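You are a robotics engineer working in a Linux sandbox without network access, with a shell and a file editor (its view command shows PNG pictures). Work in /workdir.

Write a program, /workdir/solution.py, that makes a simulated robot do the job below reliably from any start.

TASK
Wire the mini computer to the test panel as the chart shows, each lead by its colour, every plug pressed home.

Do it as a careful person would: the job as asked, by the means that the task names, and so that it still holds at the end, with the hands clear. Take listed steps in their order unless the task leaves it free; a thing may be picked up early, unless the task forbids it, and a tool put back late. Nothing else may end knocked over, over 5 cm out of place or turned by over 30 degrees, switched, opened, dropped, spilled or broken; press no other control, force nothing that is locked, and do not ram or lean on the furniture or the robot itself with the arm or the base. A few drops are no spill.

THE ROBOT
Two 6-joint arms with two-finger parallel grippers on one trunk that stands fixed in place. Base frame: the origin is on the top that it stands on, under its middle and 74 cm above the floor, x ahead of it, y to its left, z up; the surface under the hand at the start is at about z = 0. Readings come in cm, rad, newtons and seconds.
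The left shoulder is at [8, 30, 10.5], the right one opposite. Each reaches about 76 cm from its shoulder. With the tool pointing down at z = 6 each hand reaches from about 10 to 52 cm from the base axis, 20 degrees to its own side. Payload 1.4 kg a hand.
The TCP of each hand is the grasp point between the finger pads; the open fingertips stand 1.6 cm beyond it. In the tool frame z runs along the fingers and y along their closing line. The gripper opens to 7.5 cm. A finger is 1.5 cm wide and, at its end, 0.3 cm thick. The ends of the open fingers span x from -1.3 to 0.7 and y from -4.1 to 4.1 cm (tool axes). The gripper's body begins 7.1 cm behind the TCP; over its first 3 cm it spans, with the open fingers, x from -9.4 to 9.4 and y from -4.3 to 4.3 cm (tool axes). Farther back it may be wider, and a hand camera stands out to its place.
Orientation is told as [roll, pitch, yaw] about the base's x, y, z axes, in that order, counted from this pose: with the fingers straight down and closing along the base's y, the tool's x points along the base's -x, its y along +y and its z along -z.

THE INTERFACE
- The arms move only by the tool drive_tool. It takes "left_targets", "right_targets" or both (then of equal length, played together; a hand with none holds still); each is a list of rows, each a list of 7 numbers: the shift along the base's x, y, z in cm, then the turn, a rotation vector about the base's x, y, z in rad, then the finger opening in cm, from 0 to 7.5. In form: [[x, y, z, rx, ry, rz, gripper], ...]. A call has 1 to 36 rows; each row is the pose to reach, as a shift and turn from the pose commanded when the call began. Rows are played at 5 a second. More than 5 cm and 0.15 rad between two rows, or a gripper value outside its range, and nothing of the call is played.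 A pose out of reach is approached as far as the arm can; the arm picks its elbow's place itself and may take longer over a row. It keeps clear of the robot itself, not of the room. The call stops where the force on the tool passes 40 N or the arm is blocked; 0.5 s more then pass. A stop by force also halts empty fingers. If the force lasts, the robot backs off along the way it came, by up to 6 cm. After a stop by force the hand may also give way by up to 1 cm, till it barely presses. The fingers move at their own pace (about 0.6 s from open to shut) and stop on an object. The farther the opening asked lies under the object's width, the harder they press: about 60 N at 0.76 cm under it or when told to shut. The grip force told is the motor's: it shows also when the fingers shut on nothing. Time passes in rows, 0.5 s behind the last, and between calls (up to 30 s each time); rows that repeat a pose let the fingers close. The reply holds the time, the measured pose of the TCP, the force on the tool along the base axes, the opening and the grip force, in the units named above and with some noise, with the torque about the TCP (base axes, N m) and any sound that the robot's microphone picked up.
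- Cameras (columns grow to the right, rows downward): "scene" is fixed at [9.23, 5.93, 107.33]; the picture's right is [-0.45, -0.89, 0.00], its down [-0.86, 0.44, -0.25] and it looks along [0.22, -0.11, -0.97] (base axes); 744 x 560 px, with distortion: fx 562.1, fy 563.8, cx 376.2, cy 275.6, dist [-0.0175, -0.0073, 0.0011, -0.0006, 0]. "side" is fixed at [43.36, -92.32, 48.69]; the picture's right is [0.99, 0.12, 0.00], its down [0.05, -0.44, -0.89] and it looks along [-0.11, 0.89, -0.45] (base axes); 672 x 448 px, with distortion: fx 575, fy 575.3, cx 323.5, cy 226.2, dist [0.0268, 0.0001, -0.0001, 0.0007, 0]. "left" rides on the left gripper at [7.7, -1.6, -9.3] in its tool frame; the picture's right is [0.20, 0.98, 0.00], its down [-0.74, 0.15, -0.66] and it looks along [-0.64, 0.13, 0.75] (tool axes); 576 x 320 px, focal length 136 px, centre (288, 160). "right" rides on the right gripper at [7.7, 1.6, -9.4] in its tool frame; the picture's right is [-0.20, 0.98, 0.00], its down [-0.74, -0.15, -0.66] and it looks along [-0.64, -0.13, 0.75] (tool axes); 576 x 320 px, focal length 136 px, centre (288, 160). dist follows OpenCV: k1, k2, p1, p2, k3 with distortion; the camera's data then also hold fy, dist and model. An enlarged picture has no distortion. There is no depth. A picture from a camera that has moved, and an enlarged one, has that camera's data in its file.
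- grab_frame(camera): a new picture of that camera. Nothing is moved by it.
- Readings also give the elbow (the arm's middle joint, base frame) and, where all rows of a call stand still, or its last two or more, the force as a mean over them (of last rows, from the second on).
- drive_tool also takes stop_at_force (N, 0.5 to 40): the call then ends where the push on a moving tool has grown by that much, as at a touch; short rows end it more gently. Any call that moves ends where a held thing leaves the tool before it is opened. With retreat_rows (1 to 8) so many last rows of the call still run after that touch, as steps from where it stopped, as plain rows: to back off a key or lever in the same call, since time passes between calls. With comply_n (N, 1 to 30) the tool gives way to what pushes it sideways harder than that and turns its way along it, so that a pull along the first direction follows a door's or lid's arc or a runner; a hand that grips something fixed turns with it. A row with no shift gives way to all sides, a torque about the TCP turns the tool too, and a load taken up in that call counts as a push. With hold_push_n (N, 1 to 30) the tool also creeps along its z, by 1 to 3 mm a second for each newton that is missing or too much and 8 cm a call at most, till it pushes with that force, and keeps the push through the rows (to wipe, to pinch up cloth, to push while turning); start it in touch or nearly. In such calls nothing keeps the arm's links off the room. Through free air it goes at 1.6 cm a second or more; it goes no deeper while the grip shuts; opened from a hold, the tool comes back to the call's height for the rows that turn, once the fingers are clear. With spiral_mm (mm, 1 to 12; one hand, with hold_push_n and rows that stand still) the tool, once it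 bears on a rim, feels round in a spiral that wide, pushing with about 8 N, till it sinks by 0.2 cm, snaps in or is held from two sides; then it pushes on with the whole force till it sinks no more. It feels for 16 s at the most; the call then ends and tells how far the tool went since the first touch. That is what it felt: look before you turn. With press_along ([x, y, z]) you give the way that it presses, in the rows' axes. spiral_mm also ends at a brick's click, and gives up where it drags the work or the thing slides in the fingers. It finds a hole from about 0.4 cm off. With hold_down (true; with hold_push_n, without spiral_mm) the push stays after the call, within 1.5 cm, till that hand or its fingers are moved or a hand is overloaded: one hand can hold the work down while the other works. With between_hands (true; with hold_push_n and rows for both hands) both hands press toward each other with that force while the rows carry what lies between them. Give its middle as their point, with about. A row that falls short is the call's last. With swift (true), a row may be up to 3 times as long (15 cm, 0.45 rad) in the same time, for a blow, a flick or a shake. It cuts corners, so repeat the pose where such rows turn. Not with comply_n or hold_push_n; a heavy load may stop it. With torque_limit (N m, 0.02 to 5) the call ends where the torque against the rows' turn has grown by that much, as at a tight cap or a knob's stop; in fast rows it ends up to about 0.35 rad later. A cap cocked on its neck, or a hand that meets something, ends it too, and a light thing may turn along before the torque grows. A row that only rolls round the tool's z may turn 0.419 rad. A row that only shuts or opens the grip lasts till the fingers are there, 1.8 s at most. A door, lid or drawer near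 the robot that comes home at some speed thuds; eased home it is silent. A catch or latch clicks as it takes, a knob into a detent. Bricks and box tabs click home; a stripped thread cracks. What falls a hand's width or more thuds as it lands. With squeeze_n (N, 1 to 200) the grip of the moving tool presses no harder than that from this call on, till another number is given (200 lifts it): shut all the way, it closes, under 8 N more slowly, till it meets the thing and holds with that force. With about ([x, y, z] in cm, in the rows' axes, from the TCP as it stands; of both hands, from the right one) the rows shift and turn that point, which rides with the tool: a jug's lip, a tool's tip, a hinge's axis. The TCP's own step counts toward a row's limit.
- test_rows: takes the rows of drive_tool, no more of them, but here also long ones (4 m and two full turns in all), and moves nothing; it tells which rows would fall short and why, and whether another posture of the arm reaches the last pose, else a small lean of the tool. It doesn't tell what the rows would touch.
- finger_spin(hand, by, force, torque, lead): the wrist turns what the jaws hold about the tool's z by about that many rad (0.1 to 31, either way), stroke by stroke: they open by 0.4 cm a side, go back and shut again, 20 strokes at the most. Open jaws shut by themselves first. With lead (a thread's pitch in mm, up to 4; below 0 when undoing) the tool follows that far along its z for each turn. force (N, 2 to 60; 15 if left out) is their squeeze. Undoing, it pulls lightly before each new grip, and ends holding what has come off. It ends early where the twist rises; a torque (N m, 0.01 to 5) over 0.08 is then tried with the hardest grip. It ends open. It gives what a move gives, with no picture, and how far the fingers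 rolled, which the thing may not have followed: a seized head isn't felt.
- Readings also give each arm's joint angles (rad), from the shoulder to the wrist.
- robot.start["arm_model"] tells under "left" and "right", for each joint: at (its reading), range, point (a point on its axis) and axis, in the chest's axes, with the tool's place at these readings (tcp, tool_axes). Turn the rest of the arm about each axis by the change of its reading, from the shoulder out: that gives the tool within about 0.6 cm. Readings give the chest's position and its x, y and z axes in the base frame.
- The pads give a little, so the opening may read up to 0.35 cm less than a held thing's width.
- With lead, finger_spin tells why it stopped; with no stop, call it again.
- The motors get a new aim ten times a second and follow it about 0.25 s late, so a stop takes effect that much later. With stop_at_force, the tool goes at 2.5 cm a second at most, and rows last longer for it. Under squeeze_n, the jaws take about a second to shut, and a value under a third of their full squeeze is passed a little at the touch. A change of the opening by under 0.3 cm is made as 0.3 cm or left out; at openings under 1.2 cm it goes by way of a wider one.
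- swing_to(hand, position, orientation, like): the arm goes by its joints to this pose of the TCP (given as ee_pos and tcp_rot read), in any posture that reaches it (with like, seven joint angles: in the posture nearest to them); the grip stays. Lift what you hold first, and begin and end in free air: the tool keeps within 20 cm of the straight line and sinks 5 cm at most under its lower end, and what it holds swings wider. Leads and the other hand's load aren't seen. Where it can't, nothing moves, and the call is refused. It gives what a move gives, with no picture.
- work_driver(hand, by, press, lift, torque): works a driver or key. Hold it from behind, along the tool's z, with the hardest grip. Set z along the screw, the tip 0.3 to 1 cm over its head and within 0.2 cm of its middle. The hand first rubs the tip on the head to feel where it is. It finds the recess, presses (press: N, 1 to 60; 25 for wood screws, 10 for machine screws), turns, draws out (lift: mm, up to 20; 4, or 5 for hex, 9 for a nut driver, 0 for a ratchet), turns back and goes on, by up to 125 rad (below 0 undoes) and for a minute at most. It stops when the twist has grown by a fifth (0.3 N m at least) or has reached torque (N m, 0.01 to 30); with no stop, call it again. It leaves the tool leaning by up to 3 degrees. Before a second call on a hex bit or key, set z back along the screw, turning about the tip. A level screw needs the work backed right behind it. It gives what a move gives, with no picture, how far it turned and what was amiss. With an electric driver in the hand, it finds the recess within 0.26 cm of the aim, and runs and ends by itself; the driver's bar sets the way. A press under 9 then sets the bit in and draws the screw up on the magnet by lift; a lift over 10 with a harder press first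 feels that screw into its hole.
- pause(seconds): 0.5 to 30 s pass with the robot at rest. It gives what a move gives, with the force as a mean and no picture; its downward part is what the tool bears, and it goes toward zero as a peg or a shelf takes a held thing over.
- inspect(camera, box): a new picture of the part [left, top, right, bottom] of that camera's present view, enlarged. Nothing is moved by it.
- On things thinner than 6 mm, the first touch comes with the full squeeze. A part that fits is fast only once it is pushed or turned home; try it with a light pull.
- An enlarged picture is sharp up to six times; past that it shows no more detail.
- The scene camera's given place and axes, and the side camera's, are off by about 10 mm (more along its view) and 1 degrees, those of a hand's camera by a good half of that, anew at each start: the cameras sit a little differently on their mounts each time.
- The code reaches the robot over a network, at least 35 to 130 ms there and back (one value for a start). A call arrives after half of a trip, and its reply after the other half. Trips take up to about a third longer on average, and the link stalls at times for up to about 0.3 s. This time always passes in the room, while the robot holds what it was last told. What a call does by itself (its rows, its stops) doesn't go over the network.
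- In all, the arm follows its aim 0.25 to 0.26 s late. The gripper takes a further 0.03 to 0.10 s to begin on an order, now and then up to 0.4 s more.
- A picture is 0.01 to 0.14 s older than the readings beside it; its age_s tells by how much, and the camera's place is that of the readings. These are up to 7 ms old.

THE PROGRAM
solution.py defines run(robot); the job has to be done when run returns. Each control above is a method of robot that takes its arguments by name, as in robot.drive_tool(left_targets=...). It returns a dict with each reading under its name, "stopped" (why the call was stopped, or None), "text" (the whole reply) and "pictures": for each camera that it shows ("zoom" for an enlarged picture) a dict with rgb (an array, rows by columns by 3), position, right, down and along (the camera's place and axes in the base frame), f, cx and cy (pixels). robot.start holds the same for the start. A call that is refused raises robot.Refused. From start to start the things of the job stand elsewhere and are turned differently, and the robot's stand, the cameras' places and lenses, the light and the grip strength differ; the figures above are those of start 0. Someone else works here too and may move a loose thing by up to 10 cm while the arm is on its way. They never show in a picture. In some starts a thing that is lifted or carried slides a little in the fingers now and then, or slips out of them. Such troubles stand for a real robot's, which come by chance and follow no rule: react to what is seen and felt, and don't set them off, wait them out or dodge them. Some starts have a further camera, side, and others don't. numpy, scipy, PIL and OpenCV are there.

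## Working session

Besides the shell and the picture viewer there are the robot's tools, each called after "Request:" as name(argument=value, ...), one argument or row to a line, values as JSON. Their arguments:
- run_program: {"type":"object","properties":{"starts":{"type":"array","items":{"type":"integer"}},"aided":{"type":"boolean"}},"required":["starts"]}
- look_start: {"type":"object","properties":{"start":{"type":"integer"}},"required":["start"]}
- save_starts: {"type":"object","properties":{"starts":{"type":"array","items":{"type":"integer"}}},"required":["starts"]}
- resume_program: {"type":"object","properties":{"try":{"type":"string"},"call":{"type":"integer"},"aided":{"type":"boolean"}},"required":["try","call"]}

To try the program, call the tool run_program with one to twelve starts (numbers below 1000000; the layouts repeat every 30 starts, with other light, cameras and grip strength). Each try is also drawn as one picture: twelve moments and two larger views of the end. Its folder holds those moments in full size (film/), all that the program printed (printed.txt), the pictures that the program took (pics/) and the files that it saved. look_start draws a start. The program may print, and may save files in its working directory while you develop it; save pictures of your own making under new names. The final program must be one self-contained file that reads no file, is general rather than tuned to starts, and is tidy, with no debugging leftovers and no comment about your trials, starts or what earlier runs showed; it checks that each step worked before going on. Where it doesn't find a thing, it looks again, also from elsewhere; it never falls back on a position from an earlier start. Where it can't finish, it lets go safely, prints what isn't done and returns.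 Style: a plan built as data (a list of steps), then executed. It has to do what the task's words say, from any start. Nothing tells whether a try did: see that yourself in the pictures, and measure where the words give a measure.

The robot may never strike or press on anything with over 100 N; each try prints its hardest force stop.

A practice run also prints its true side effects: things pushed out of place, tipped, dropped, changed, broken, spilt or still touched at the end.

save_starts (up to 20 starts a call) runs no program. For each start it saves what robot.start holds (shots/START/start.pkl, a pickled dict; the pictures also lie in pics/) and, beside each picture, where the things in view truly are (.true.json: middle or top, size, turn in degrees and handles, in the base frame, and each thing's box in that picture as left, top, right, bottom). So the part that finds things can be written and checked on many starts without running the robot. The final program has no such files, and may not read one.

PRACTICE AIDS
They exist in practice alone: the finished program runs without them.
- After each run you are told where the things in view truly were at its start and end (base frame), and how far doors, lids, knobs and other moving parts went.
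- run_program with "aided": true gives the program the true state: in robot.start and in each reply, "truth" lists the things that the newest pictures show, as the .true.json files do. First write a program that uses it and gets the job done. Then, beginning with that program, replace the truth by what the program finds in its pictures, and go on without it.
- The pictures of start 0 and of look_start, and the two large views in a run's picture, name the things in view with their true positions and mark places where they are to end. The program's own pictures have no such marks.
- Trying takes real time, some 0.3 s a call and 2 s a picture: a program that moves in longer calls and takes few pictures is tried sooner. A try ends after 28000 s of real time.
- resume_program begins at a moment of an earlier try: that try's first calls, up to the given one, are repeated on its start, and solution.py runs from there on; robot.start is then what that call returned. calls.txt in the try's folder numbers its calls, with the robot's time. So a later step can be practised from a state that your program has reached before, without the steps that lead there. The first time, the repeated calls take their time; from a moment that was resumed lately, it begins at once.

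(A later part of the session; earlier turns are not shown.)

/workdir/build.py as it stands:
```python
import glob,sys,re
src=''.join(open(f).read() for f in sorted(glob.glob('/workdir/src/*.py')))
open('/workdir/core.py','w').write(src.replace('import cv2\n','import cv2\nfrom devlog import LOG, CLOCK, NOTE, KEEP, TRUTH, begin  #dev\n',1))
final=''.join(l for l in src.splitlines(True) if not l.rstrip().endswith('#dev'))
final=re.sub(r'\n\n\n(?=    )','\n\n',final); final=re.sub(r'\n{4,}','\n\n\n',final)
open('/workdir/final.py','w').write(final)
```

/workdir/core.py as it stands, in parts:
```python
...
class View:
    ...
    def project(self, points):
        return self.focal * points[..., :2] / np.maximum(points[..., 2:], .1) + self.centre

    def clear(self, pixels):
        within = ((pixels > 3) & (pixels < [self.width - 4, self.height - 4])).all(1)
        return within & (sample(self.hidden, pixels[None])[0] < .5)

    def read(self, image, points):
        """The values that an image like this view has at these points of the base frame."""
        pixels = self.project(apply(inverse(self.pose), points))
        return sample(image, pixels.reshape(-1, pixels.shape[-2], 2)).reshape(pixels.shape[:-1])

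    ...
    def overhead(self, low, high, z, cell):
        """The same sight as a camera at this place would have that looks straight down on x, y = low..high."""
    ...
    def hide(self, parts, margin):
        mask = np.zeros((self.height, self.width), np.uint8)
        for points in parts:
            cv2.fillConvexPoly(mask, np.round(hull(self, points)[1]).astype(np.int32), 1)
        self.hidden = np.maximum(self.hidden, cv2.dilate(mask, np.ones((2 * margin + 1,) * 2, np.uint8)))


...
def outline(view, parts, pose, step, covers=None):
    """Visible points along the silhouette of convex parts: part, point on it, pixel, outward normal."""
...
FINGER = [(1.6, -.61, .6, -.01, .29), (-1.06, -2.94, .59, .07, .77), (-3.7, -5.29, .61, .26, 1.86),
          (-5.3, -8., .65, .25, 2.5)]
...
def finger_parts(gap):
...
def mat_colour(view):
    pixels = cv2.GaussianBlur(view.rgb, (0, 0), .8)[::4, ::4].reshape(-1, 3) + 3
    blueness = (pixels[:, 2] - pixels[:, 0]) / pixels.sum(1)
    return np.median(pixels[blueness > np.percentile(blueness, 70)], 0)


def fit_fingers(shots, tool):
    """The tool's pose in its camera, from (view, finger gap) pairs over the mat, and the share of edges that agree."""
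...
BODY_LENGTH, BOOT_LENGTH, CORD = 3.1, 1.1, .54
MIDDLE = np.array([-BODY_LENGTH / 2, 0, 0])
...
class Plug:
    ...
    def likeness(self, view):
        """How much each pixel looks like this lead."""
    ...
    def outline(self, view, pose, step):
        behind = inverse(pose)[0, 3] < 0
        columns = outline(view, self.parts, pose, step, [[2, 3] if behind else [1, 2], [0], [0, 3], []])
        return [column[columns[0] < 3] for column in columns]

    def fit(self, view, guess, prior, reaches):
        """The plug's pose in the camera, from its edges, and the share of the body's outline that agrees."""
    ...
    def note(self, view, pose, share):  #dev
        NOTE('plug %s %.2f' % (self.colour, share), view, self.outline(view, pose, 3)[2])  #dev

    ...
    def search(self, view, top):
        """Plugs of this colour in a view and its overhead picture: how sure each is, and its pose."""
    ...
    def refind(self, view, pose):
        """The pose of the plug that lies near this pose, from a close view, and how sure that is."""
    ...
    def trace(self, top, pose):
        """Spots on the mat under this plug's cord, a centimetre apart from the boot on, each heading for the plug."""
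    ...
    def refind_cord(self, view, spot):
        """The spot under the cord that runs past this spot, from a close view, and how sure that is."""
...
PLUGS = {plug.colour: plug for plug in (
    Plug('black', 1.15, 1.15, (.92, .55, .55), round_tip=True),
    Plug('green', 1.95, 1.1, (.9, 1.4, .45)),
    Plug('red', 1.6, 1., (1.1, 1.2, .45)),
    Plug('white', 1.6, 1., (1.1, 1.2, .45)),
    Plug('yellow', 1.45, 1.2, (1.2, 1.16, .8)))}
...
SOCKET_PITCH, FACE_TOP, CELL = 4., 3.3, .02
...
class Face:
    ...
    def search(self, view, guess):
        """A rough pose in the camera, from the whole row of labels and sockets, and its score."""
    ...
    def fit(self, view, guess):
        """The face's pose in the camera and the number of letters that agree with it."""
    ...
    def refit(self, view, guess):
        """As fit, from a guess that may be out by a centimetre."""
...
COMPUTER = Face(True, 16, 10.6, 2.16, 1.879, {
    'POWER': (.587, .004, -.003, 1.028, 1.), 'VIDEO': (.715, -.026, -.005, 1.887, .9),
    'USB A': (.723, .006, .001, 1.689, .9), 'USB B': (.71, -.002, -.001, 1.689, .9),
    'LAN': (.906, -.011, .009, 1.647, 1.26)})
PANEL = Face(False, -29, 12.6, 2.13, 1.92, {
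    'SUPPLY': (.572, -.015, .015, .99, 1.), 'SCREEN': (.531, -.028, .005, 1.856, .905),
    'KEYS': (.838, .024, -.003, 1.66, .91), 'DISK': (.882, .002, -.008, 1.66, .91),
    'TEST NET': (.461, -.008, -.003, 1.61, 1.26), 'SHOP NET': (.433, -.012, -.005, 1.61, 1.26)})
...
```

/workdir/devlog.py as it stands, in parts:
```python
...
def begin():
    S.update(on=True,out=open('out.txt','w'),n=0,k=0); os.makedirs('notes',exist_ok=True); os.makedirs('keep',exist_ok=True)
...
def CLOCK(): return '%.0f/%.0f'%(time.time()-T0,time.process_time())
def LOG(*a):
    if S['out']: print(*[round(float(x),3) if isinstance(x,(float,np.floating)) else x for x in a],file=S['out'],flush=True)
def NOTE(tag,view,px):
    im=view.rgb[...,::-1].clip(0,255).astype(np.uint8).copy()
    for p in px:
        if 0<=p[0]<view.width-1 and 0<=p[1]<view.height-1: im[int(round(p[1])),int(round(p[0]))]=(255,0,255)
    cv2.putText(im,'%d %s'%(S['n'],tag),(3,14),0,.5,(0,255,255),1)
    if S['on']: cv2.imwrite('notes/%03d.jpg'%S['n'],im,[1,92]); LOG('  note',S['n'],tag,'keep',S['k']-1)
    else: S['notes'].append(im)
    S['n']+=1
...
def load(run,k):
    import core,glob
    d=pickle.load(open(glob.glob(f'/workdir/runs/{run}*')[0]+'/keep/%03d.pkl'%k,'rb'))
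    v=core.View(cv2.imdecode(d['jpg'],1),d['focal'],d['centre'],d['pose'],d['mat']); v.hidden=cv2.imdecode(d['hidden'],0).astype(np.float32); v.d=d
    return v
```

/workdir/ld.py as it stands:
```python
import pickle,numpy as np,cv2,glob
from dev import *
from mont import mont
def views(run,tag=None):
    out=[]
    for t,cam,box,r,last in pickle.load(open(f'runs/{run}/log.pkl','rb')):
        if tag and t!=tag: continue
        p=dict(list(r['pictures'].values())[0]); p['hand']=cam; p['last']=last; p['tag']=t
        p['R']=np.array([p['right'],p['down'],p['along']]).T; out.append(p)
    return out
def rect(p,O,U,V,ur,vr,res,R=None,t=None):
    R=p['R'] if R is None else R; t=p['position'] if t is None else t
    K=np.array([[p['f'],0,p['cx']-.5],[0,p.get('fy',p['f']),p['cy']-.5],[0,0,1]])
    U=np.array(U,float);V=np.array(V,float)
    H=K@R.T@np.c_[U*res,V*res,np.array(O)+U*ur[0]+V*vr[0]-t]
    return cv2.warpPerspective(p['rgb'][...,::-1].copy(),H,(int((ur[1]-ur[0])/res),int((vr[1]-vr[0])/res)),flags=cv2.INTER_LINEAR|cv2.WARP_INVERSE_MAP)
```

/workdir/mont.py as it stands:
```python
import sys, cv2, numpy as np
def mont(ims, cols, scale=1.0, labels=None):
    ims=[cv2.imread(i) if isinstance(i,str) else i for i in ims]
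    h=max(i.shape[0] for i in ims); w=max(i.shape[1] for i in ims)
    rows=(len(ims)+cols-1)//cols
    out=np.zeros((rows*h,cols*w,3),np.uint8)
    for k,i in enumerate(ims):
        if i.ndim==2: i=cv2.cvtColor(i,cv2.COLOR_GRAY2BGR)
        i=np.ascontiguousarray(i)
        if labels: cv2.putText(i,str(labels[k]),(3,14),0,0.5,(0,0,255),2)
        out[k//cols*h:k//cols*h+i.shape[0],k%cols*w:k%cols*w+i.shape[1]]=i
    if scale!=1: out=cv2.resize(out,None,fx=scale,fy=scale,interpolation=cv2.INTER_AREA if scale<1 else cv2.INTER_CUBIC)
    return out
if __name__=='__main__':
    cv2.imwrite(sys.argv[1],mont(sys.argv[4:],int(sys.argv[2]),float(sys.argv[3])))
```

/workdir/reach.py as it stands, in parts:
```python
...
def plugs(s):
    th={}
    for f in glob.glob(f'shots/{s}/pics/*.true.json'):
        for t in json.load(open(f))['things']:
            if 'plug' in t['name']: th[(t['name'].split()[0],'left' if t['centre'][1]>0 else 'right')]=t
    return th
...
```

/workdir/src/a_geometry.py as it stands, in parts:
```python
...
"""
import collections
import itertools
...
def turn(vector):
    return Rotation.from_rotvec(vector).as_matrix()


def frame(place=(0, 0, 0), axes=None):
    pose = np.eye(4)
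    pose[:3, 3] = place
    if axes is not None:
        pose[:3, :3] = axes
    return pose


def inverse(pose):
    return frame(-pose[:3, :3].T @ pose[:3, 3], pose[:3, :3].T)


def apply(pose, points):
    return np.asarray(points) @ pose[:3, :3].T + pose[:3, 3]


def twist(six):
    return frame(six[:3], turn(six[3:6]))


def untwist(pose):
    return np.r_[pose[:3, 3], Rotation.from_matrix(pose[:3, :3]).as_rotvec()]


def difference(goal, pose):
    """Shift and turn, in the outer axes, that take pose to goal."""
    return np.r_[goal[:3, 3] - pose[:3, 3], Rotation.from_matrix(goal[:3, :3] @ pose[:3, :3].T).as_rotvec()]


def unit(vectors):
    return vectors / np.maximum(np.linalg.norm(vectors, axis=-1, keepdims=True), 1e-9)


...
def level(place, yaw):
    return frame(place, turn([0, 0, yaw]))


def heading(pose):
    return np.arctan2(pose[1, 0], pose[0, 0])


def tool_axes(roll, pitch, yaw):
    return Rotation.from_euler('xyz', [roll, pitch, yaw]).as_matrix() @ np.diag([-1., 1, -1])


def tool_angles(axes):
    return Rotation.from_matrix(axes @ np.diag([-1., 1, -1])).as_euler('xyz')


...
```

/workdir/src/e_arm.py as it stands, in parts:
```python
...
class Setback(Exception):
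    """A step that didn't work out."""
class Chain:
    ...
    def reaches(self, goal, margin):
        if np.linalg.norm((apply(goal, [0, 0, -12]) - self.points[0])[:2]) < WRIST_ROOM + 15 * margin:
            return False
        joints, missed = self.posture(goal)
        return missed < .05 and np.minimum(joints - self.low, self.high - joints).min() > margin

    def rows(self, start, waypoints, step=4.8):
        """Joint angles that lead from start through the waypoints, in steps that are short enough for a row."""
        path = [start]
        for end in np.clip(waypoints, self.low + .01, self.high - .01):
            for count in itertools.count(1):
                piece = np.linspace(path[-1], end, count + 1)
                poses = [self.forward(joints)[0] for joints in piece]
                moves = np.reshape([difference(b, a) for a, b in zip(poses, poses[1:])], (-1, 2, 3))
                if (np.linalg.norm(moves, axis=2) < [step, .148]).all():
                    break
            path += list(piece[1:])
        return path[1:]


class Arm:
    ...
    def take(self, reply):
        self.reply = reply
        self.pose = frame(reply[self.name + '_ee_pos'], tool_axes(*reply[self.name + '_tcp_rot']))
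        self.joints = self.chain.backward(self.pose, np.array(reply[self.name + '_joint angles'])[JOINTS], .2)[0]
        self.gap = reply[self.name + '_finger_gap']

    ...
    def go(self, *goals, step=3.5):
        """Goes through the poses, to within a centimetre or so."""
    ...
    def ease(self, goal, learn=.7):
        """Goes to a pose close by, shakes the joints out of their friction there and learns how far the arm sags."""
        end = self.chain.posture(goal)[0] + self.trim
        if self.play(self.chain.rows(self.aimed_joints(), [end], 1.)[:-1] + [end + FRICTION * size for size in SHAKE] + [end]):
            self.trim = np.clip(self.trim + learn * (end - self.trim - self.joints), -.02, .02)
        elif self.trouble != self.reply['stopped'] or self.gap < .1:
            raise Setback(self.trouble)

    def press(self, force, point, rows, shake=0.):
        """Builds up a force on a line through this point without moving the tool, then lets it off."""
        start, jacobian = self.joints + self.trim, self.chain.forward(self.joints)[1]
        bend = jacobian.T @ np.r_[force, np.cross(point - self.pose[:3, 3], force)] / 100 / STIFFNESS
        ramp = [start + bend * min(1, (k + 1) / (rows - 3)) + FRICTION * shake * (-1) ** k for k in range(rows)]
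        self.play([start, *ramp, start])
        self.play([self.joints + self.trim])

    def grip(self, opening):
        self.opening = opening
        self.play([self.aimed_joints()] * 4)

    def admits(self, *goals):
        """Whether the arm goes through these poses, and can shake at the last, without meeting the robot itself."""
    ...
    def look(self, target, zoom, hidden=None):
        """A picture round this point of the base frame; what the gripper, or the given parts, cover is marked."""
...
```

```bash
cd /workdir; sed -i 's/< \[step, .148\]).all()/< [step, .04 + .0225 * step]).all()/' src/e_arm.py
cat > src/f_hand.py <<'E'


# ---------------------------------------------------------------- one hand's skills

LEAN = .46              # the fingers lean forward by this much, so that they clear the case when the plug is home
PINCH_BACK = 1.75       # a plug is pinched this far behind the front of its body
GRIP_SLACK = 1.3        # the fingers open this much wider than what they are to take
SOCKET_HEIGHT = 4.55
# Where the hand looks for plugs: x, the shift outwards, z and pitch.
LOOKOUTS = [(33, 0, 13, 0), (20, 0, 12, .15), (27, -10, 13, .1), (28, 7, 13, .1), (36, -7, 13, 0), (36, 6, 13, 0),
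            (20, -15, 12, .15), (30, -20, 13, 0)]
# Where the tip is aimed, to the left and above the socket's middle, at one try after another.
AIMS = [(0, 0), (0, 0), (0, .2), (0, -.2), (.2, 0), (-.2, 0)]


def raised(pose, height):
    return frame([0, 0, height]) @ pose


def above(tool, height):
    """The pose drawn back upwards, in the plane between the fingers."""
    across = tool[:3, 1]
    return frame(height * unit(np.array([0, 0, 1]) - across * across[2])) @ tool


def underside(plug):
    """The spot under a plug where it is pinched, in the plug's frame."""
    return frame([-PINCH_BACK, 0, -plug.height / 2])


def pinch(width, lean=LEAN, skew=0., roll=0.):
    """The tool's pose over a spot on the mat, where it holds something of this width that lies along x."""
    tool = frame([-.26, 0, .6 * abs(np.sin(lean))], tool_axes(0, -lean, 0)) @ frame([0, 0, -FINGER[0][0]])
    return level([0, 0, abs(np.sin(roll)) * width / 2], skew) @ frame(axes=turn([roll, 0, 0])) @ tool


def opening_for(width, grasp):
    return width + GRIP_SLACK + abs(grasp[0, 1])


def gripper_points(opening):
    """Points on the outside of the fingers, their rail and the camera, in tool axes."""
    sections = np.array([[[x, side * (opening / 2 + outer), z] for x in (front, back) for side in (-1, 1)]
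                         for z, front, back, _, outer in FINGER])
    fingers = np.linspace(sections[:-1], sections[1:], 4).reshape(-1, 3)
    body = [[x, y, z] for x, z, half in ((1, -7, 4.4), (-9.4, -6.5, 4.4), (9.4, -8, 3.5)) for y in (-half, 0, half)]
    return np.r_[fingers, body]


class Hand(Arm):
    """An arm, the device on its side and what it knows of the plugs there."""

    def __init__(self, robot, name, face, sockets):
        super().__init__(robot, name)
        self.face, self.sockets = face, sockets
        self.device = None          # the face's pose, set level
        self.face_pose = None       # the face's pose as the readings last had it
        self.seated = set()         # the colours that are plugged in
        self.lying = {}             # by colour: a loose plug's pose and the overhead picture that showed it
        self.maps = []              # the overhead pictures of the last survey
        self.fresh = False          # nothing was touched since that survey
        self.misses = []            # colour and place of each grasp that failed
        self.aims = {colour: itertools.cycle(AIMS) for colour in sockets}
        self.load = None            # the plug whose lead is in the fingers, and the tool's pose over it as it lay
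        self.held = None            # the pose, in tool axes, of a plug that is held for plugging in

    # -- moving about

    def clears(self, tool, opening, seated=None):
        """Whether the gripper at this pose stays off the device and the plugs in it."""
        x, y, z = apply(inverse(self.device) @ tool, gripper_points(opening)).T
        hits = (x > -.3) & (np.abs(y) < self.face.half_width + .7) & (z < FACE_TOP + .6)
        for colour in self.seated if seated is None else seated:
            hits |= (x > -7) & (np.abs(y - self.face.places[self.sockets[colour]]) < 1.4) & (z < 1.2)
        return not hits.any()

    def suits(self, tool, opening, margin):
        return self.clears(tool, opening) and self.chain.reaches(tool, margin) and self.chain.reaches(above(tool, 5), 0)

    def rise(self):
        if self.aim[2, 3] < 9:
            self.go(above(self.aim, 10.5 - self.aim[2, 3]))

    def withdraw(self, height=6):
        """Takes what is held up off the mat and back from the device."""
        lifted = above(self.aim, height) if self.aim[2, 3] < 3.5 else self.aim
        self.go(lifted, frame([min(0, 32 - lifted[0, 3]), 0, 0]) @ lifted, step=2.5)

    def park(self):
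        self.rise()
        self.go(frame([26, self.side * 32, 13], tool_axes(0, 0, 0)))

    # -- looking

    def calibrate(self):
        """Measures the mat's colour and where the fingers are in the hand's camera."""
        for yaw in (1.3, 1., 1.5):
            self.go(frame([30, self.side * 30, 13], tool_axes(0, 0, 0)),
                    frame([24, self.side * 22, 11], tool_axes(0, .29, -self.side * yaw)))
            shots = []
            for opening, zoom in ((7.5, 2.7), (2., 6.)):
                self.grip(opening)
                view = self.look(apply(self.pose, [0, 0, -.3]), zoom, [])
                self.mat = view.mat = self.mat if shots else mat_colour(view)
                shots.append((view, self.gap))
            in_camera, share = fit_fingers(shots, self.as_read)
            LOG('fingers', share, self.mat)  #dev
            if share > .5:
                self.in_camera = in_camera
                return
        raise Setback('the fingers are not to be made out')

    def find_device(self):
        """Finds the row of sockets by its labels; gives the view that showed it."""
        self.rise()
        self.opening = 7.5
        for x, shift in ((33, 0), (30, -8), (30, 6), (26, 0)):
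            y = self.face.side_of_bench + self.side * shift
            self.go(frame([x, y, 18], tool_axes(0, -.45, 0)))
            guess = frame([x + 8, y, SOCKET_HEIGHT])
            view = self.look(guess[:3, 3], 2.)
            pose, count = self.face.fit(view, self.face.search(view, inverse(view.pose) @ guess)[1])
            if count > .7 * len(self.face.letters):
                self.face_pose = view.pose @ pose
                upright = turn([0, 0, heading(self.face_pose)]) @ self.face_pose[:3, :3].T
                place = self.pose[:3, 3] + upright @ (self.face_pose - self.pose)[:3, 3]
                self.device = level([*place[:2], SOCKET_HEIGHT], heading(self.face_pose))
                LOG('face', count, untwist(self.face_pose), untwist(self.device))  #dev
                return view
        raise Setback('the sockets are not to be seen')

    def check_plugs(self):
        """Looks whether the plugs that went home are still there."""
        view = self.find_device()
        for colour in sorted(self.seated):
            home = inverse(view.pose) @ self.face_pose @ self.face.socket(self.sockets[colour])
            pose, share = PLUGS[colour].fit(view, home, [.3, .03, .03, .01, .01, .01], (4, 3, 2))
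            PLUGS[colour].note(view, pose, share)  #dev
            LOG('check', colour, share, (inverse(home) @ pose)[:3, 3])  #dev
            if share < .1:
                self.seated.remove(colour)

    def missed(self, colour, place):
        return sum(other == colour and np.linalg.norm((spot - place)[:2]) < 2 for other, spot in self.misses)

    def survey(self, wanted, least):
        """Looks for the loose plugs from one lookout after another, at least so many, till the wanted ones are found."""
        self.rise()
        self.opening, self.maps, self.fresh = 7.5, [], True
        self.lying = {colour: found for colour, found in self.lying.items() if colour not in wanted}
        sure = {colour: .36 if colour in wanted else .55 for colour in self.sockets if colour not in self.seated}
        middle = (self.device[1, 3] + self.side * 36) / 2
        for x, shift, z, pitch in LOOKOUTS:
            self.go(frame([x, middle + self.side * shift, z], tool_axes(0, pitch, 0)))
            view = self.look(apply(self.pose, [4, 0, 1.6]), 1.6)
            top = view.overhead([6, middle - 28], [50, middle + 28], .5, .1)
            self.maps.append(top)
            marks = []  #dev
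            for colour in sure:
                for score, pose in PLUGS[colour].search(view, top):
                    ahead, across, _ = apply(inverse(self.device) @ pose, MIDDLE)
                    score *= .85 ** self.missed(colour, apply(pose, MIDDLE))
                    score *= 1 if len(PLUGS[colour].trace(top, pose)) > 2 else .8
                    if score > sure[colour] and (ahead < .8 or abs(across) > self.face.half_width):
                        sure[colour], self.lying[colour] = score, (pose, top)
                        marks += list(PLUGS[colour].outline(view, inverse(view.pose) @ pose, 2)[2])  #dev
            NOTE('survey', view, marks)  #dev
            if len(self.maps) >= least and all(sure[colour] > .55 for colour in wanted):
                break
        LOG('survey', len(self.maps), *['%s %.2f (%.1f %.1f) %d' % (c, sure[c], *apply(self.lying[c][0], MIDDLE)[:2], np.degrees(heading(self.lying[c][0]))) for c in sure if c in self.lying])  #dev

    def locate(self, plug, anew=False):
        """A loose plug's pose and the overhead picture that showed it."""
        if plug.colour not in self.lying or (anew and not (self.fresh and len(self.maps) > 1)):
            self.survey([plug.colour], 2 if anew else 1)
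        if plug.colour not in self.lying:
            raise Setback('the plug is not to be seen')
        return self.lying[plug.colour]

    def sight_plug(self, plug, spot, zoom):
        pose, sure = plug.refind(self.look(spot[:3, 3], zoom), spot @ inverse(underside(plug)))
        LOG('lying', sure, apply(pose, MIDDLE), Rotation.from_matrix(pose[:3, :3]).as_euler('xyz', True))  #dev
        if sure < .42:
            raise Setback('the plug is not where it was')
        return pose @ underside(plug)

    def sight_cord(self, plug, spot, zoom):
        spot, sure = plug.refind_cord(self.look(spot[:3, 3], zoom), spot)
        LOG('cord', sure, spot[:3, 3], np.degrees(heading(spot)))  #dev
        if sure < .45:
            raise Setback('the cord is not where it was')
        return spot

    # -- taking hold and letting go

    def choose(self, spot, width, grasps, margin=.1):
        """The first of these grasps at a spot that the hand can take, or None."""
        for grasp in grasps:
            tool = spot @ grasp
            if self.suits(tool, opening_for(width, grasp), margin) and self.admits(above(tool, 9), raised(tool, -.3)):
                return grasp
        return None

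    def seize(self, plug, spot, width, grasp, others):
        """Closes the fingers on a plug or its cord, by this grasp or a similar one of the others; gives the true spot."""
        sight = self.sight_cord if width == CORD else self.sight_plug
        lay = self.lying.pop(plug.colour)[0]
        self.misses.append((plug.colour, spot[:3, 3]))
        self.fresh, self.opening = False, opening_for(width, grasp)
        self.go(above(spot @ grasp, 9), above(spot @ grasp, 4.5))
        spot = sight(plug, spot, 3.)
        grasp = self.choose(spot, width, [other for other in others if np.linalg.norm(difference(other, grasp)[3:]) < .65], .07)
        if grasp is None:
            raise Setback('the lead is out of reach there')
        LOG('grasp', tool_angles(grasp[:3, :3]))  #dev
        self.opening = opening_for(width, grasp)
        self.ease(above(spot @ grasp, 1.9))
        spot = sight(plug, spot, 5.)
        for depth in (.25, .7):
            self.ease(raised(spot @ grasp, -depth), learn=0)
            self.grip(0.)
            LOG('grip', self.gap - width, (inverse(spot @ grasp) @ self.pose)[:3, 3])  #dev
            if -.42 < self.gap - width < .14 + width * abs(grasp[2, 1]) / 2:
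                lay = lay if width == CORD else spot @ inverse(underside(plug))
                self.load = plug, inverse(level([*lay[:2, 3], plug.height / 2], heading(lay))) @ self.pose
                self.misses.pop()
                return spot
            empty = self.gap < .1
            self.let_go(width)
            if not empty:
                break
        raise Setback('the fingers did not close on the lead alone')

    def let_go(self, width=0.):
        self.load = None
        self.grip(min(max(self.gap, width) + GRIP_SLACK, 7.5))

    def choose_bed(self):
        """Where the tool has to go for its plug to lie free and in easy reach."""
        plug, hold = self.load
        beds = [level([x, self.side * y, plug.height / 2], self.side * yaw)
                for x in np.arange(22, 32, 1.5) for y in np.arange(14, 39, 2.) for yaw in (.6, .85, 1.1, 1.35, 1.6)]
        points = np.array([apply(bed, np.arange(-5, 1.1, 1.)[:, None] * [1, 0, 0]) for bed in beds])
        room = np.min([top.read(plug.room(top), points) for top in self.maps], (0, 2))
        moves = np.array([difference(bed @ hold, self.pose) for bed in beds])
        costs = (.08 * np.linalg.norm(moves[:, :2], axis=1) + .3 * np.clip(self.side * moves[:, 1], 0, None)
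                 + .15 * np.abs(moves[:, 5]) * np.linalg.norm(hold[:2, 3]) - np.minimum(room, 3.5))
        for i in np.argsort(costs):
            tool = beds[i] @ hold
            if (self.suits(beds[i] @ underside(plug) @ pinch(plug.width), plug.width + 3, .25) and self.suits(tool, 3., .07)
                    and self.admits(raised(tool, 6), tool)):
                LOG('bed', apply(beds[i], MIDDLE), np.degrees(heading(beds[i])), room[i])  #dev
                return tool
        LOG('bed none')  #dev
        return frame([28 - self.aim[0, 3], 0, hold[2, 3] + plug.height / 2 - self.aim[2, 3]]) @ self.aim

    def lay_down(self):
        """Lays the plug that hangs in the fingers on a free part of the mat."""
        height = min(5 + .4 * np.linalg.norm(self.load[1][:2, 3]), 10)
        self.withdraw(height)
        tool = self.choose_bed()
        self.go(raised(tool, height), raised(tool, .6), step=2.5)
        LOG('laid', self.gap)  #dev
        self.let_go()

    def recover(self):
        """After a setback: lays down what is held, or else lets go of it, and lifts the hand clear."""
        if self.load and self.gap > .1:
            with contextlib.suppress(Setback, self.robot.Refused):
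                self.lay_down()
        with contextlib.suppress(Setback, self.robot.Refused):
            if self.opening == 0:
                self.let_go()
            self.rise()

    # -- making a plug easy to take

    def shift(self, plug):
        """Lifts a plug by its body or else by its cord, however the hand gets at it, and lays it where it is easy to take."""
        pose, top = self.locate(plug, anew=True)
        spots = [pose @ underside(plug)] + plug.trace(top, pose)[1:]
        NOTE('trace', top, top.project(apply(inverse(top.pose), np.array([s[:3, 3] for s in spots]))))  #dev
        room = top.read(plug.room(top), np.array([spot[:3, 3] for spot in spots]))
        ways = sorted((1.5 * abs(lean) + 4 * abs(skew) + 6 * abs(roll), lean, skew + flip, roll) for flip in (0, np.pi)
                      for lean in (0, .23, -.23, .46, -.46) for skew in (0, .3, -.3) for roll in (0, .18, -.18, .32, -.32))
        options = []
        for i, spot in enumerate(spots):
            width = CORD if i else plug.width
            cost = (i > 0) + .25 * i + 4 * max(0, width / 2 + 1.1 - room[i]) + 5 * self.missed(plug.colour, spot[:3, 3])
            allowed = [way for way in ways if i == 0 or abs(way[3]) < .2]
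            grasps = [pinch(width, *way[1:]) for way in allowed]
            options += [(cost + way[0], i, width, grasp, grasps) for way, grasp in zip(allowed, grasps)]
        for _, i, width, grasp, others in sorted(options, key=lambda option: option[0]):
            if self.choose(spots[i], width, [grasp]) is not None:
                LOG('SHIFT', plug.colour, i, room[i])  #dev
                self.seize(plug, spots[i], width, grasp, others)
                return self.lay_down()
        del self.lying[plug.colour]
        raise Setback('the lead is out of reach')

    def pick(self, plug):
        """Takes a plug by the grasp that it is plugged in with, if it lies so that the hand can; tells whether it did."""
        spot = self.locate(plug)[0] @ underside(plug)
        grasps = [pinch(plug.width, LEAN, skew) for skew in (0, .15, -.15, .3, -.3, .45, -.45)]
        self.rise()
        grasp = None if self.missed(plug.colour, spot[:3, 3]) else self.choose(spot, plug.width, grasps)
        if grasp is None:
            return False
        spot = self.seize(plug, spot, plug.width, grasp, grasps)
        ahead = unit(self.pose[:3, :3].T @ spot[:3, 0] * [1, 0, 1])
        place = (inverse(self.pose) @ spot)[:3, 3] * [1, 0, 1]
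        self.held = frame(place, np.c_[ahead, [0, 1, 0], np.cross(ahead, [0, 1, 0])]) @ inverse(underside(plug))
        if self.gap < plug.width - .25:
            raise Setback('the plug lies on its side')
        return True

    # -- plugging in

    def measure_held(self, plug):
        """Measures how the plug sits between the fingers; it may have slid."""
        near = finger_parts(self.gap)[3:] if inverse(self.in_camera)[1, 3] < 0 else finger_parts(self.gap)[:3]
        view = self.look(apply(self.pose @ self.held, MIDDLE), 6., near)
        slides = [(0, 0, 0)] + [(x, z, pitch) for x in (0, -.5, .5) for z in (0, -.4, .3) for pitch in (0, -.25, .25)][1:]
        best, agreed = self.in_camera @ self.held, .25
        for x, z, pitch in slides:
            guess = self.in_camera @ self.held @ frame(MIDDLE) @ twist([x, 0, z, 0, pitch, 0]) @ frame(-MIDDLE)
            pose, share = plug.fit(view, guess, [.1, .01, .07, .01, .015, .01], (12, 8, 5, 3, 2, 2))
            if share - .1 * any((x, z, pitch)) > agreed:
                best, agreed = pose, share - .1 * any((x, z, pitch))
            if agreed > .6:
                break
        plug.note(view, best, agreed)  #dev
        LOG('held', agreed, untwist(inverse(self.held) @ inverse(self.in_camera) @ best) * [1, 1, 1, 57, 57, 57])  #dev
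        self.held = inverse(self.in_camera) @ best
        return agreed

    def held_well(self):
        """Whether the plug is held near enough to level and with the fingers behind its front."""
        tool = inverse(self.held)
        return abs(tool_angles(tool[:3, :3])[1] + LEAN) < .25 and apply(tool, [FINGER[1][1], 0, FINGER[1][0]])[0] < -.05

    def sight_socket(self, plug):
        view = self.look(apply(self.mouth(plug), [0, 0, .8]), 2.6)
        view.hide([apply(self.in_camera @ self.held, points) for points in plug.parts], 2)
        guess = inverse(view.pose) @ self.face_pose
        pose, count = self.face.refit(view, guess)
        if count < 5:
            pose, count = self.face.fit(view, self.face.search(view, guess)[1])
        if count < 5:
            raise Setback('the labels are not to be seen')
        self.face_pose = view.pose @ pose
        LOG('sight', count)  #dev

    def mouth(self, plug):
        return self.face_pose @ self.face.socket(self.sockets[plug.colour])

    def tip(self, plug):
        """Where the held plug's tip is in the socket's frame."""
        tip = untwist(inverse(self.mouth(plug)) @ self.pose @ self.held @ frame([plug.tip_length, 0, 0]))
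        LOG('tip', tip * [1, 1, 1, 57, 57, 57])  #dev
        return tip[:3]

    def at_socket(self, plug, depth, aim=(0, 0), dip=0.):
        """The tool's pose that puts the tip so deep into the socket, off its middle by aim and pointing down by dip."""
        return self.mouth(plug) @ twist([depth - plug.tip_length, *aim, 0, dip, 0]) @ inverse(self.held)

    def line_up(self, plug, aim):
        """Sets the tip into the socket's mouth; tells whether it stands there straight."""
        self.go(self.at_socket(plug, -2.5))
        self.sight_socket(plug)
        for _ in range(3):
            self.ease(self.at_socket(plug, -.8, aim))
            self.sight_socket(plug)
            for _ in range(3):
                if np.abs(self.tip(plug)[1:] - aim).max() < .12:
                    break
                self.ease(self.at_socket(plug, -.8, aim))
            self.ease(self.at_socket(plug, .1, aim), learn=0)
            if np.abs(self.tip(plug)[1:] - aim).max() < .2:
                return True
        return False

    def press_home(self, plug):
        """Pushes till the plug snaps in; tells whether it is home."""
        mouth = self.mouth(plug)
        for newtons, rows, shake in ((6, 8, 1), (28, 12, 0), (34, 12, .5)):
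            self.press(newtons * mouth[:3, 0], mouth[:3, 3], rows, shake)
            depth = self.tip(plug)[0]
            if 'snap' in self.heard and newtons > 6:
                return True
            if newtons > 6 and depth < .2:
                return False
        agreed = self.measure_held(plug)
        self.sight_socket(plug)
        depth, *aside = self.tip(plug)
        return agreed > .55 and depth > plug.tip_length - .15 and np.abs(aside).max() < .3

    def insert(self, plug):
        for aim in itertools.islice(self.aims[plug.colour], 2):
            self.withdraw()
            self.go(self.at_socket(plug, -10, (0, 1.8), dip=.25))
            self.measure_held(plug)
            if not self.held_well():
                raise Setback('the plug sits askew in the fingers')
            self.heard = ''
            if self.line_up(plug, aim) and self.press_home(plug):
                self.let_go()
                self.seated.add(plug.colour)
                LOG('DONE', plug.colour, self.heard)  #dev
                return self.go(frame([-1, 0, 3]) @ self.aim, frame([-2, 0, 6]) @ self.aim)
        raise Setback('the plug does not go in')
E
cat > src/g_job.py <<'E'


# ---------------------------------------------------------------- the job

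# The wiring chart: for each lead, its socket on the computer and on the panel.
CHART = {'black': ('POWER', 'SUPPLY'), 'green': ('VIDEO', 'SCREEN'), 'red': ('USB A', 'DISK'),
         'white': ('USB B', 'KEYS'), 'yellow': ('LAN', 'TEST NET')}
# The way that a cord takes from its socket: backwards, and towards the middle of the bench.
CORD_RUN = np.array([[-5, 0], [-8, 0], [-11, .7], [-13.5, 2], [-15.5, 4], [-17, 7], [-17.5, 10], [-17.5, 13]])

# A step of the plan. Its action may give further steps, which are taken next; without a vital one the job ends.
Step = collections.namedtuple('Step', 'hand words action arguments tries vital', defaults=[(), 2, False])


def wiring_order(hand, colours):
    """The colours in the order in which the plugs and cords are least in each other's way."""
    costs = {}
    for first, later in itertools.permutations(colours, 2):
        socket = hand.face.socket(hand.sockets[first])
        cost = .1 * (hand.side * (socket - hand.face.socket(hand.sockets[later]))[1, 3] > 0)
        if later in hand.lying:
            pose = hand.lying[later][0]
            place = apply(inverse(hand.device @ socket) @ pose, MIDDLE)[:2]
            cost += np.clip(2 - np.linalg.norm(CORD_RUN * [1, -hand.side] - place, axis=1).min() / 2.5, 0, 1)
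            cost += 3 * (not hand.clears(pose @ underside(PLUGS[later]) @ pinch(PLUGS[later].width), 3., [first]))
        if first in hand.lying:
            pose, top = hand.lying[first]
            beside = np.array([[x, y, 0] for x in (-2.8, -1.5) for y in np.arange(-1.6, 1.7, .2)])
            cost += 1.5 * (top.read(PLUGS[later].likeness(top), apply(pose, beside)).max() > .7)
        else:
            cost += 2
        costs[first, later] = cost
    return min(itertools.permutations(colours), key=lambda order: sum(costs[pair] for pair in itertools.combinations(order, 2)))


def make_room(hand, plug):
    """Moves a plug away that lies too close to the device to be taken once others are plugged in above it."""
    for _ in range(3):
        if hand.clears(frame([.7, 0, 0]) @ hand.locate(plug)[0] @ underside(plug) @ pinch(plug.width), 3.):
            return
        hand.shift(plug)


def connect(hand, plug):
    """Takes a plug, after laying it within reach if need be, and presses it home."""
    for _ in range(4):
        if plug.colour in hand.seated:
            return
        if hand.pick(plug):
            return hand.insert(plug)
        hand.shift(plug)
    raise Setback('the plug does not come within reach')


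def plan_room(hand):
    hand.survey(list(hand.sockets), 2)
    return [Step(hand, f'make room at the {colour} plug', make_room, [PLUGS[colour]])
            for colour in sorted(hand.lying, key=lambda colour: hand.lying[colour][0][0, 3])]


def plan_wiring(hand):
    loose = [colour for colour in hand.sockets if colour not in hand.seated]
    if any(colour not in hand.lying for colour in loose):
        hand.survey(loose, 2)
    return [Step(hand, f'plug the {colour} lead into {hand.sockets[colour]}', connect, [PLUGS[colour]], tries=4)
            for colour in wiring_order(hand, loose)]


def plan_job(hands):
    plan = []
    for hand in hands:
        plan += [Step(hand, 'measure the fingers', Hand.calibrate, vital=True),
                 Step(hand, 'find the sockets', Hand.find_device, vital=True),
                 Step(hand, 'stand clear', Hand.park, vital=True)]
    for hand in hands:
        plan += [Step(hand, 'find the plugs', plan_room),
                 Step(hand, 'plug in the leads', plan_wiring),
                 Step(hand, 'plug in the leads that are left', plan_wiring),
                 Step(hand, 'stand clear', Hand.park, vital=True)]
    for hand in reversed(hands):
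        plan += [Step(hand, 'check the plugs', Hand.check_plugs),
                 Step(hand, 'plug in the leads that are still loose', plan_wiring),
                 Step(hand, 'stand clear', Hand.park, vital=True)]
    return plan


def execute(robot, plan):
    plan = list(plan)
    while plan:
        step = plan.pop(0)
        for _ in range(step.tries):
            try:
                LOG('STEP', step.hand.name, step.words, step.hand.reply['t'], 'wall', CLOCK())  #dev
                further = step.action(step.hand, *step.arguments)
                plan[:0] = further if isinstance(further, list) else []
                break
            except (Setback, robot.Refused) as setback:
                print(f'The {step.hand.name} hand was to {step.words}, but: {setback}')
                LOG('SETBACK', setback)  #dev
                step.hand.recover()
        else:
            if step.vital:
                return


def run(robot):
    begin()  #dev
    hands = [Hand(robot, name, face, {colour: sockets[end] for colour, sockets in CHART.items()})
             for end, (name, face) in enumerate([('left', COMPUTER), ('right', PANEL)])]
    hands[0].adrift = True  #dev
    execute(robot, plan_job(hands))
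    undone = [f'the {colour} lead is not in {socket}' for hand in hands
              for colour, socket in hand.sockets.items() if colour not in hand.seated]
    print('Not done: ' + '; '.join(undone) if undone else 'All ten plugs are home.')
E
sed -i 's/^import collections$/import collections\nimport contextlib/' src/a_geometry.py; python3 build.py
cat > t5.py <<'E'
import pickle,numpy as np,sys,time
from core import *
from reach import plugs
class R:
    def __init__(s,st): s.start=st
for s in range(30):
    st=pickle.load(open(f'shots/{s}/start.pkl','rb')); TH=plugs(s); out=[]
    for name,face,y in (('left',COMPUTER,15),('right',PANEL,-30)):
        H=Hand(R(st),name,face,{}); H.device=level([40.5,y-6*(s==20),4.55],0); H.admits=lambda *a:True
        for c,plug in PLUGS.items():
            t=TH.get((c,name)); o=TH.get((c,'right' if name=='left' else 'left'))
            if not t or not o: continue
            pose=level(t['centre'],np.radians(t['yaw']+90))@frame([1.2,0,0]); po=level(o['centre'],np.radians(o['yaw']+90))@frame([1.2,0,0])
            spot=pose@underside(plug)
            if H.choose(spot,plug.width,[pinch(plug.width,LEAN,k) for k in (0,.15,-.15,.3,-.3,.45,-.45)]) is not None: continue
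            a,b=apply(pose,[-4.2,0,0]),apply(po,[-4.2,0,0]); L=np.linalg.norm(b-a); u=np.linspace(0,1,int(L))[:,None]
            P=(2*u**3-3*u**2+1)*a+(u**3-2*u**2+u)*(-pose[:3,0])*L*.6+(-2*u**3+3*u**2)*b+(u**3-u**2)*po[:3,0]*L*.6
            spots=[spot]+[level([*P[i,:2],0],np.arctan2(*(P[i-1]-P[i+1])[1::-1])) for i in range(2,24)]
            ways = sorted((1.5 * abs(lean) + 4 * abs(skew) + 6 * abs(roll), lean, skew + flip, roll) for flip in (0, np.pi)
                      for lean in (0, .23, -.23, .46, -.46) for skew in (0, .3, -.3) for roll in (0, .18, -.18, .32, -.32))
            opts=sorted(((i>0)+.25*i+w[0],i,w) for i in range(len(spots)) for w in ways if i==0 or abs(w[3])<.2)
            for cost,i,w in opts:
                wd=CORD if i else plug.width
                if H.choose(spots[i],wd,[pinch(wd,*w[1:])]) is not None: break
            else: i=-1
            out.append(f"{c[0]}{name[0]}({t['centre'][0]:.0f},{t['centre'][1]:.0f}) i{i} {w[1]:.1f},{w[2]:.1f},{w[3]:.1f}".replace('0.0','0').replace('0.','.'))
    print(s,' | '.join(out))
E
python3 t5.py
```

```text
0 rl(14,25) i1 -.5,3.1,0 | rr(19,-40) i0 -.2,0,0 | wr(38,-33) i0 -.5,3.1,-.2
1 rl(17,28) i2 -.5,3.1,0 | rr(12,-37) i14 -.5,3.1,0 | wr(37,-41) i0 0,0,.2
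2 bl(21,34) i0 -.5,0,0 | rl(16,23) i0 -.5,3.1,0 | rr(17,-42) i0 -.2,0,0
3 rl(15,31) i7 -.5,3.1,0 | gr(36,-30) i0 0,0,.2 | rr(18,-34) i0 -.5,0,-.2
4 rl(13,26) i2 -.5,3.1,0 | yl(17,32) i0 -.5,0,.3 | br(12,-32) i9 -.5,3.1,0 | rr(14,-39) i0 -.5,0,0 | yr(19,-32) i0 .2,3.1,.2
5 rl(11,16) i0 -.2,3.1,0 | yl(21,17) i0 0,3.1,0 | gr(37,-42) i0 0,0,.2 | rr(14,-48) i0 0,0,0
6 bl(20,32) i0 0,0,.2 | yl(14,19) i0 -.2,3.1,0 | gr(37,-30) i0 0,0,.2 | rr(19,-25) i0 -.5,3.1,0 | yr(15,-46) i0 0,0,0
7 rl(19,31) i0 -.5,0,.2 | wl(39,21) i1 0,3.1,.2 | rr(14,-34) i10 -.5,3.1,0 | yr(21,-32) i0 -.5,0,0
8 rl(17,43) i0 -.2,0,0 | yl(19,25) i0 -.5,3.1,0 | rr(13,-22) i1 -.2,3.1,0
9 rl(11,22) i2 -.2,3.1,0 | rr(18,-43) i0 0,0,0 | wr(39,-31) i14 0,3.1,0
10 rl(18,37) i0 -.5,0,0 | yl(12,24) i1 -.5,3.1,0 | br(19,-27) i0 -.2,3.1,.2 | rr(12,-27) i4 -.5,3.1,0 | yr(17,-40) i0 -.2,0,0
11 bl(15,18) i0 -.2,3.1,0 | rl(12,19) i0 -.5,3.1,0 | wl(38,20) i0 0,0,-.3 | br(15,-46) i0 0,0,0 | rr(11,-46) i0 -.2,0,0
12 rl(12,20) i0 -.5,3.1,0 | gr(36,-30) i0 -.5,0,0 | rr(16,-45) i0 0,0,0
13 rl(20,32) i0 -.5,0,0 | wl(38,25) i0 0,0,-.3 | rr(17,-33) i0 .5,3.1,.3 | wr(38,-40) i0 0,0,.2
14 rl(12,18) i0 -.5,3.1,0 | wl(38,22) i0 0,0,-.3 | rr(12,-46) i0 0,0,0
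15 rl(13,21) i0 -.5,3.1,0 | wl(37,21) i0 0,0,-.2 | br(18,-34) i0 -.5,0,-.2 | gr(38,-34) i0 0,3.1,-.3 | rr(17,-44) i0 0,0,0
16 bl(13,20) i0 -.5,3.1,0 | rl(20,33) i0 -.5,0,0 | wl(37,18) i0 0,0,-.2 | gr(38,-32) i0 0,3.1,-.3 | rr(13,-28) i6 -.5,3.1,0
17 wl(37,20) i0 0,0,-.2 | yl(15,25) i0 -.5,3.1,-.2 | br(39,-26) i0 0,3.1,-.3 | rr(16,-26) i1 -.5,3.1,0
18 rl(13,30) i8 -.5,3.1,0 | gr(39,-25) i8 0,3.1,0 | rr(16,-34) i0 -.5,0,-.3
19 rl(14,27) i4 -.5,3.1,0 | yl(21,28) i0 -.5,3.1,0 | rr(14,-38) i0 -.5,0,-.2
20 bl(14,23) i1 -.2,3.1,0 | rl(11,14) i0 0,3.1,0 | wl(39,14) i16 0,3.1,.2 | wr(38,-51) i0 0,-.3,0
21 br(13,-38) i0 -.5,0,-.3 | rr(18,-33) i0 -.2,0,-.3
22 rl(14,37) i0 -.5,0,.3 | br(36,-40) i0 0,0,0 | rr(15,-28) i4 -.5,3.1,0
23 rl(19,36) i0 -.5,0,0 | wl(39,19) i14 0,3.1,0 | rr(18,-28) i0 0,0,-.3
24 rl(17,21) i0 -.2,3.1,0 | br(16,-32) i6 -.5,3.1,0
25 rl(14,21) i0 -.5,3.1,0 | wl(38,23) i0 -.5,3.1,.2 | br(38,-29) i0 0,0,.3 | rr(11,-44) i0 -.2,0,0
26 rl(18,38) i0 -.5,0,0 | yl(16,20) i0 -.5,3.1,0 | rr(12,-24) i2 -.5,3.1,0 | yr(14,-44) i0 -.2,0,0
27 rl(17,23) i0 -.5,3.1,0 | rr(18,-42) i0 -.2,0,0
28 bl(21,31) i0 0,0,.2 | rl(16,22) i0 -.5,3.1,0 | wl(38,19) i1 0,3.1,0 | yl(23,19) i0 0,3.1,0 | gr(37,-34) i0 0,0,.2 | rr(16,-43) i0 -.2,0,0
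29 gl(42,30) i0 0,0,0 | rl(13,26) i3 -.5,3.1,0 | wl(37,23) i0 0,0,-.2 | br(38,-26) i0 0,0,.3 | gr(38,-35) i0 .5,2.8,-.3 | rr(12,-39) i0 -.5,0,-.3
```

```bash
cd /workdir; python3 - <<'E'
import json,glob,collections,numpy as np
A=collections.defaultdict(list)
for s in range(30):
    th={}
    for f in glob.glob(f'shots/{s}/pics/*.true.json'):
        for t in json.load(open(f))['things']:
            th[(t['name'],tuple(t.get('centre',t.get('top',[]))))]=t
    for t in th.values():
        if 'lead' in t['name']: continue
        A[t['name']].append((s,t))
for n,l in A.items():
    c=np.array([t.get('centre',t.get('top')) for s,t in l]); print(n,len(l),c.min(0),c.max(0),l[0][1].get('size'),l[0][1].get('yaw'))
from reach import plugs
ys=[(t['centre'][1],t['centre'][0],s) for s in range(30) for t in plugs(s).values()]; ys.sort(); print(ys[:8],ys[-8:])
E
```

```text
spacer 7 [ 20.8 -52.3   1.7] [ 20.8 -52.3   1.7] [1.2, 1.2, 1.8] -90.0
thumb nut 12 [ 25.2 -52.3   1.6] [ 25.2 -52.3   1.6] [1.6, 1.6, 1.5] 180.0
wiring chart 6 [ 56.5 -13.9  17.9] [62.1 -7.  17.9] [42.0, 13.0, 35.9] -91.0
new mainboard 5 [ 34.5 -56.5   4.2] [ 39.5 -56.5   4.2] [22.9, 19.1, 3.4] -90.0
[(-50.6, 15.8, 20), (-50.6, 38.5, 20), (-48.4, 14.2, 5), (-48.2, 19.4, 5), (-46.7, 30.3, 5), (-46.7, 31.3, 16), (-46.5, 12.4, 14), (-46.2, 15.0, 11)] [(38.3, 40.5, 29), (38.5, 31.7, 3), (38.8, 22.8, 8), (38.8, 27.8, 6), (39.1, 33.5, 19), (39.7, 40.3, 18), (41.1, 25.4, 18), (42.6, 16.8, 8)]
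```

```bash
cd /workdir; python3 mont.py v/a.png 2 1 shots/20/pics/*scene.png shots/8/pics/*scene.png start0/pics/000_side.png shots/5/pics/*scene.png
```

```text
(no output)
```

View /workdir/v/a.png

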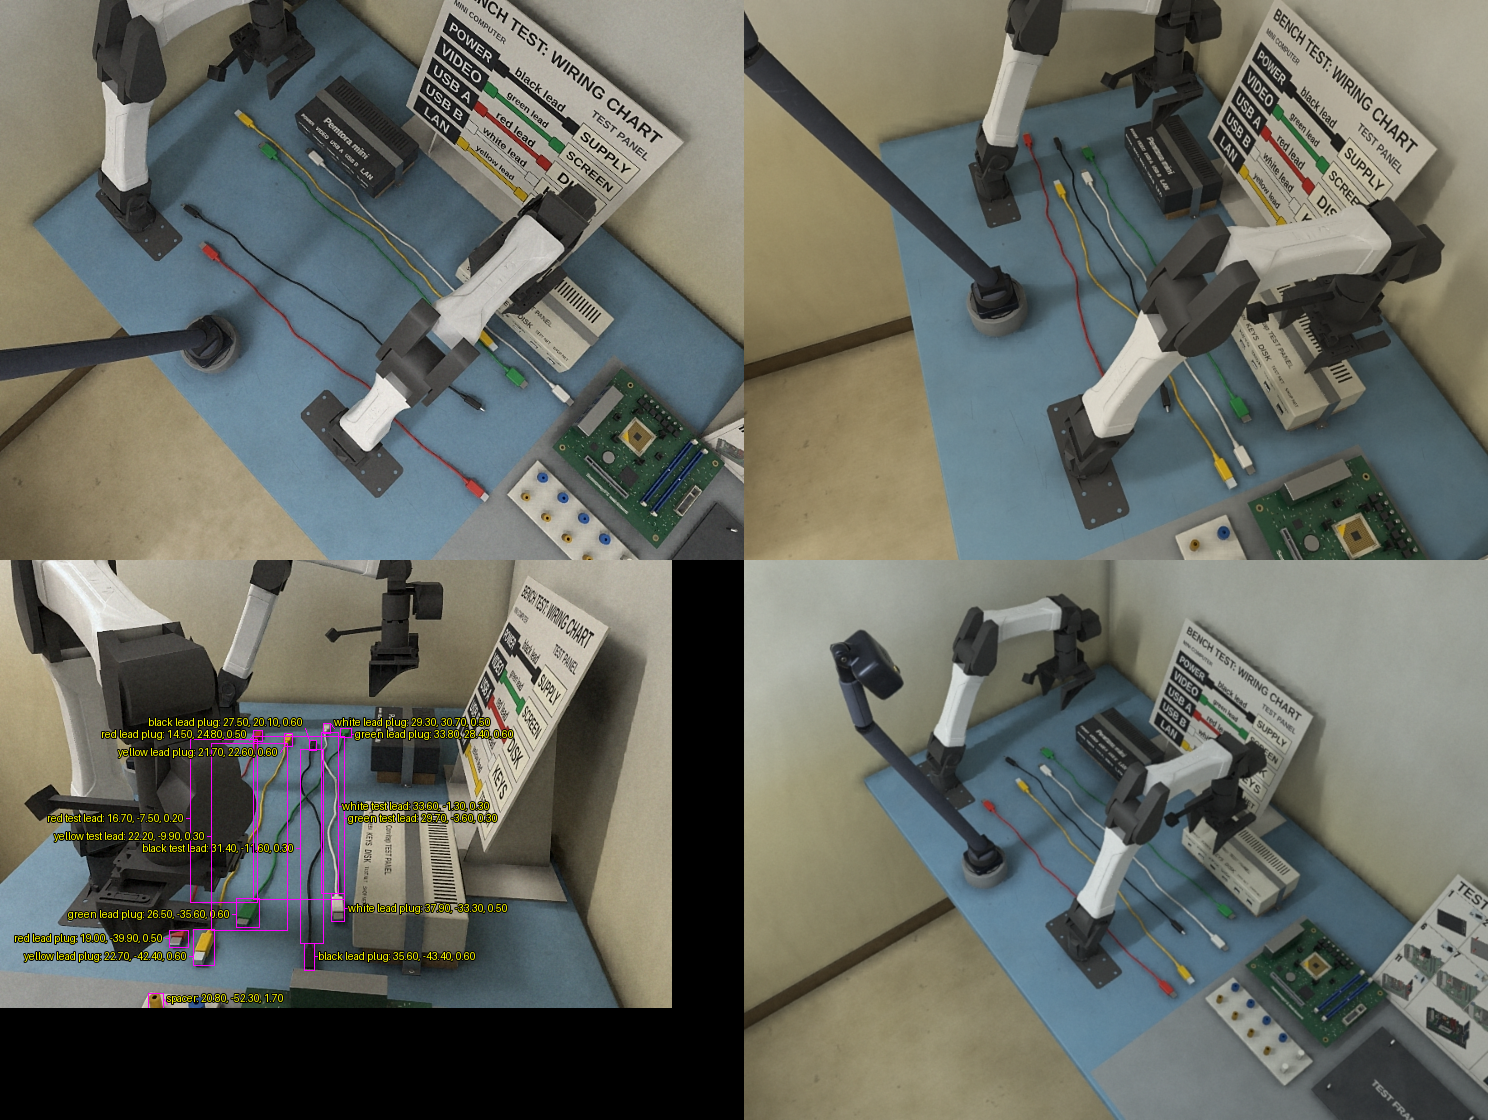

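```bash
cd /workdir; python3 - <<'E'
import json,glob,numpy as np
def bp(s,px,z=0):
    c=json.load(open([f for f in glob.glob(f'shots/{s}/pics/*scene.json')][0])); o=[]
    for u,v in px:
        d=np.array(c['right'])*(u-c['cx'])/c['f']+np.array(c['down'])*(v-c['cy'])/c['f']+c['along']; p=np.array(c['position']); o.append((p+d*(z-p[2])/d[2]).round(1)[:2].tolist())
    return o
print('wall 8',bp(8,[(140,141),(250,113),(465,68)])); print('wall 20',bp(20,[(35,218),(130,135),(230,55)])); print('wall 5',bp(5,[(92,221),(250,125),(360,58)]))
print('tray 5',bp(5,[(462,444),(492,420),(575,520)],1),'board',bp(5,[(482,403),(543,353),(640,425)],3))
print('tray 20',bp(20,[(507,495),(540,458)],1),'board',bp(20,[(556,442),(620,367)],3))
E
```

```text
wall 8 [[-12.8, 54.8], [12.6, 55.7], [67.8, 53.9]]
wall 20 [[-7.3, 43.7], [17.4, 44.3], [44.4, 43.6]]
wall 5 [[-15.2, 52.9], [38.2, 59.3], [83.9, 64.9]]
tray 5 [[16.5, -55.1], [25.2, -55.1], [22.6, -80.7]] board [[25.5, -51.5], [44.9, -51.0], [47.5, -75.9]]
tray 20 [[18.3, -56.5], [26.9, -56.7]] board [[30.6, -56.5], [48.5, -56.5]]
```

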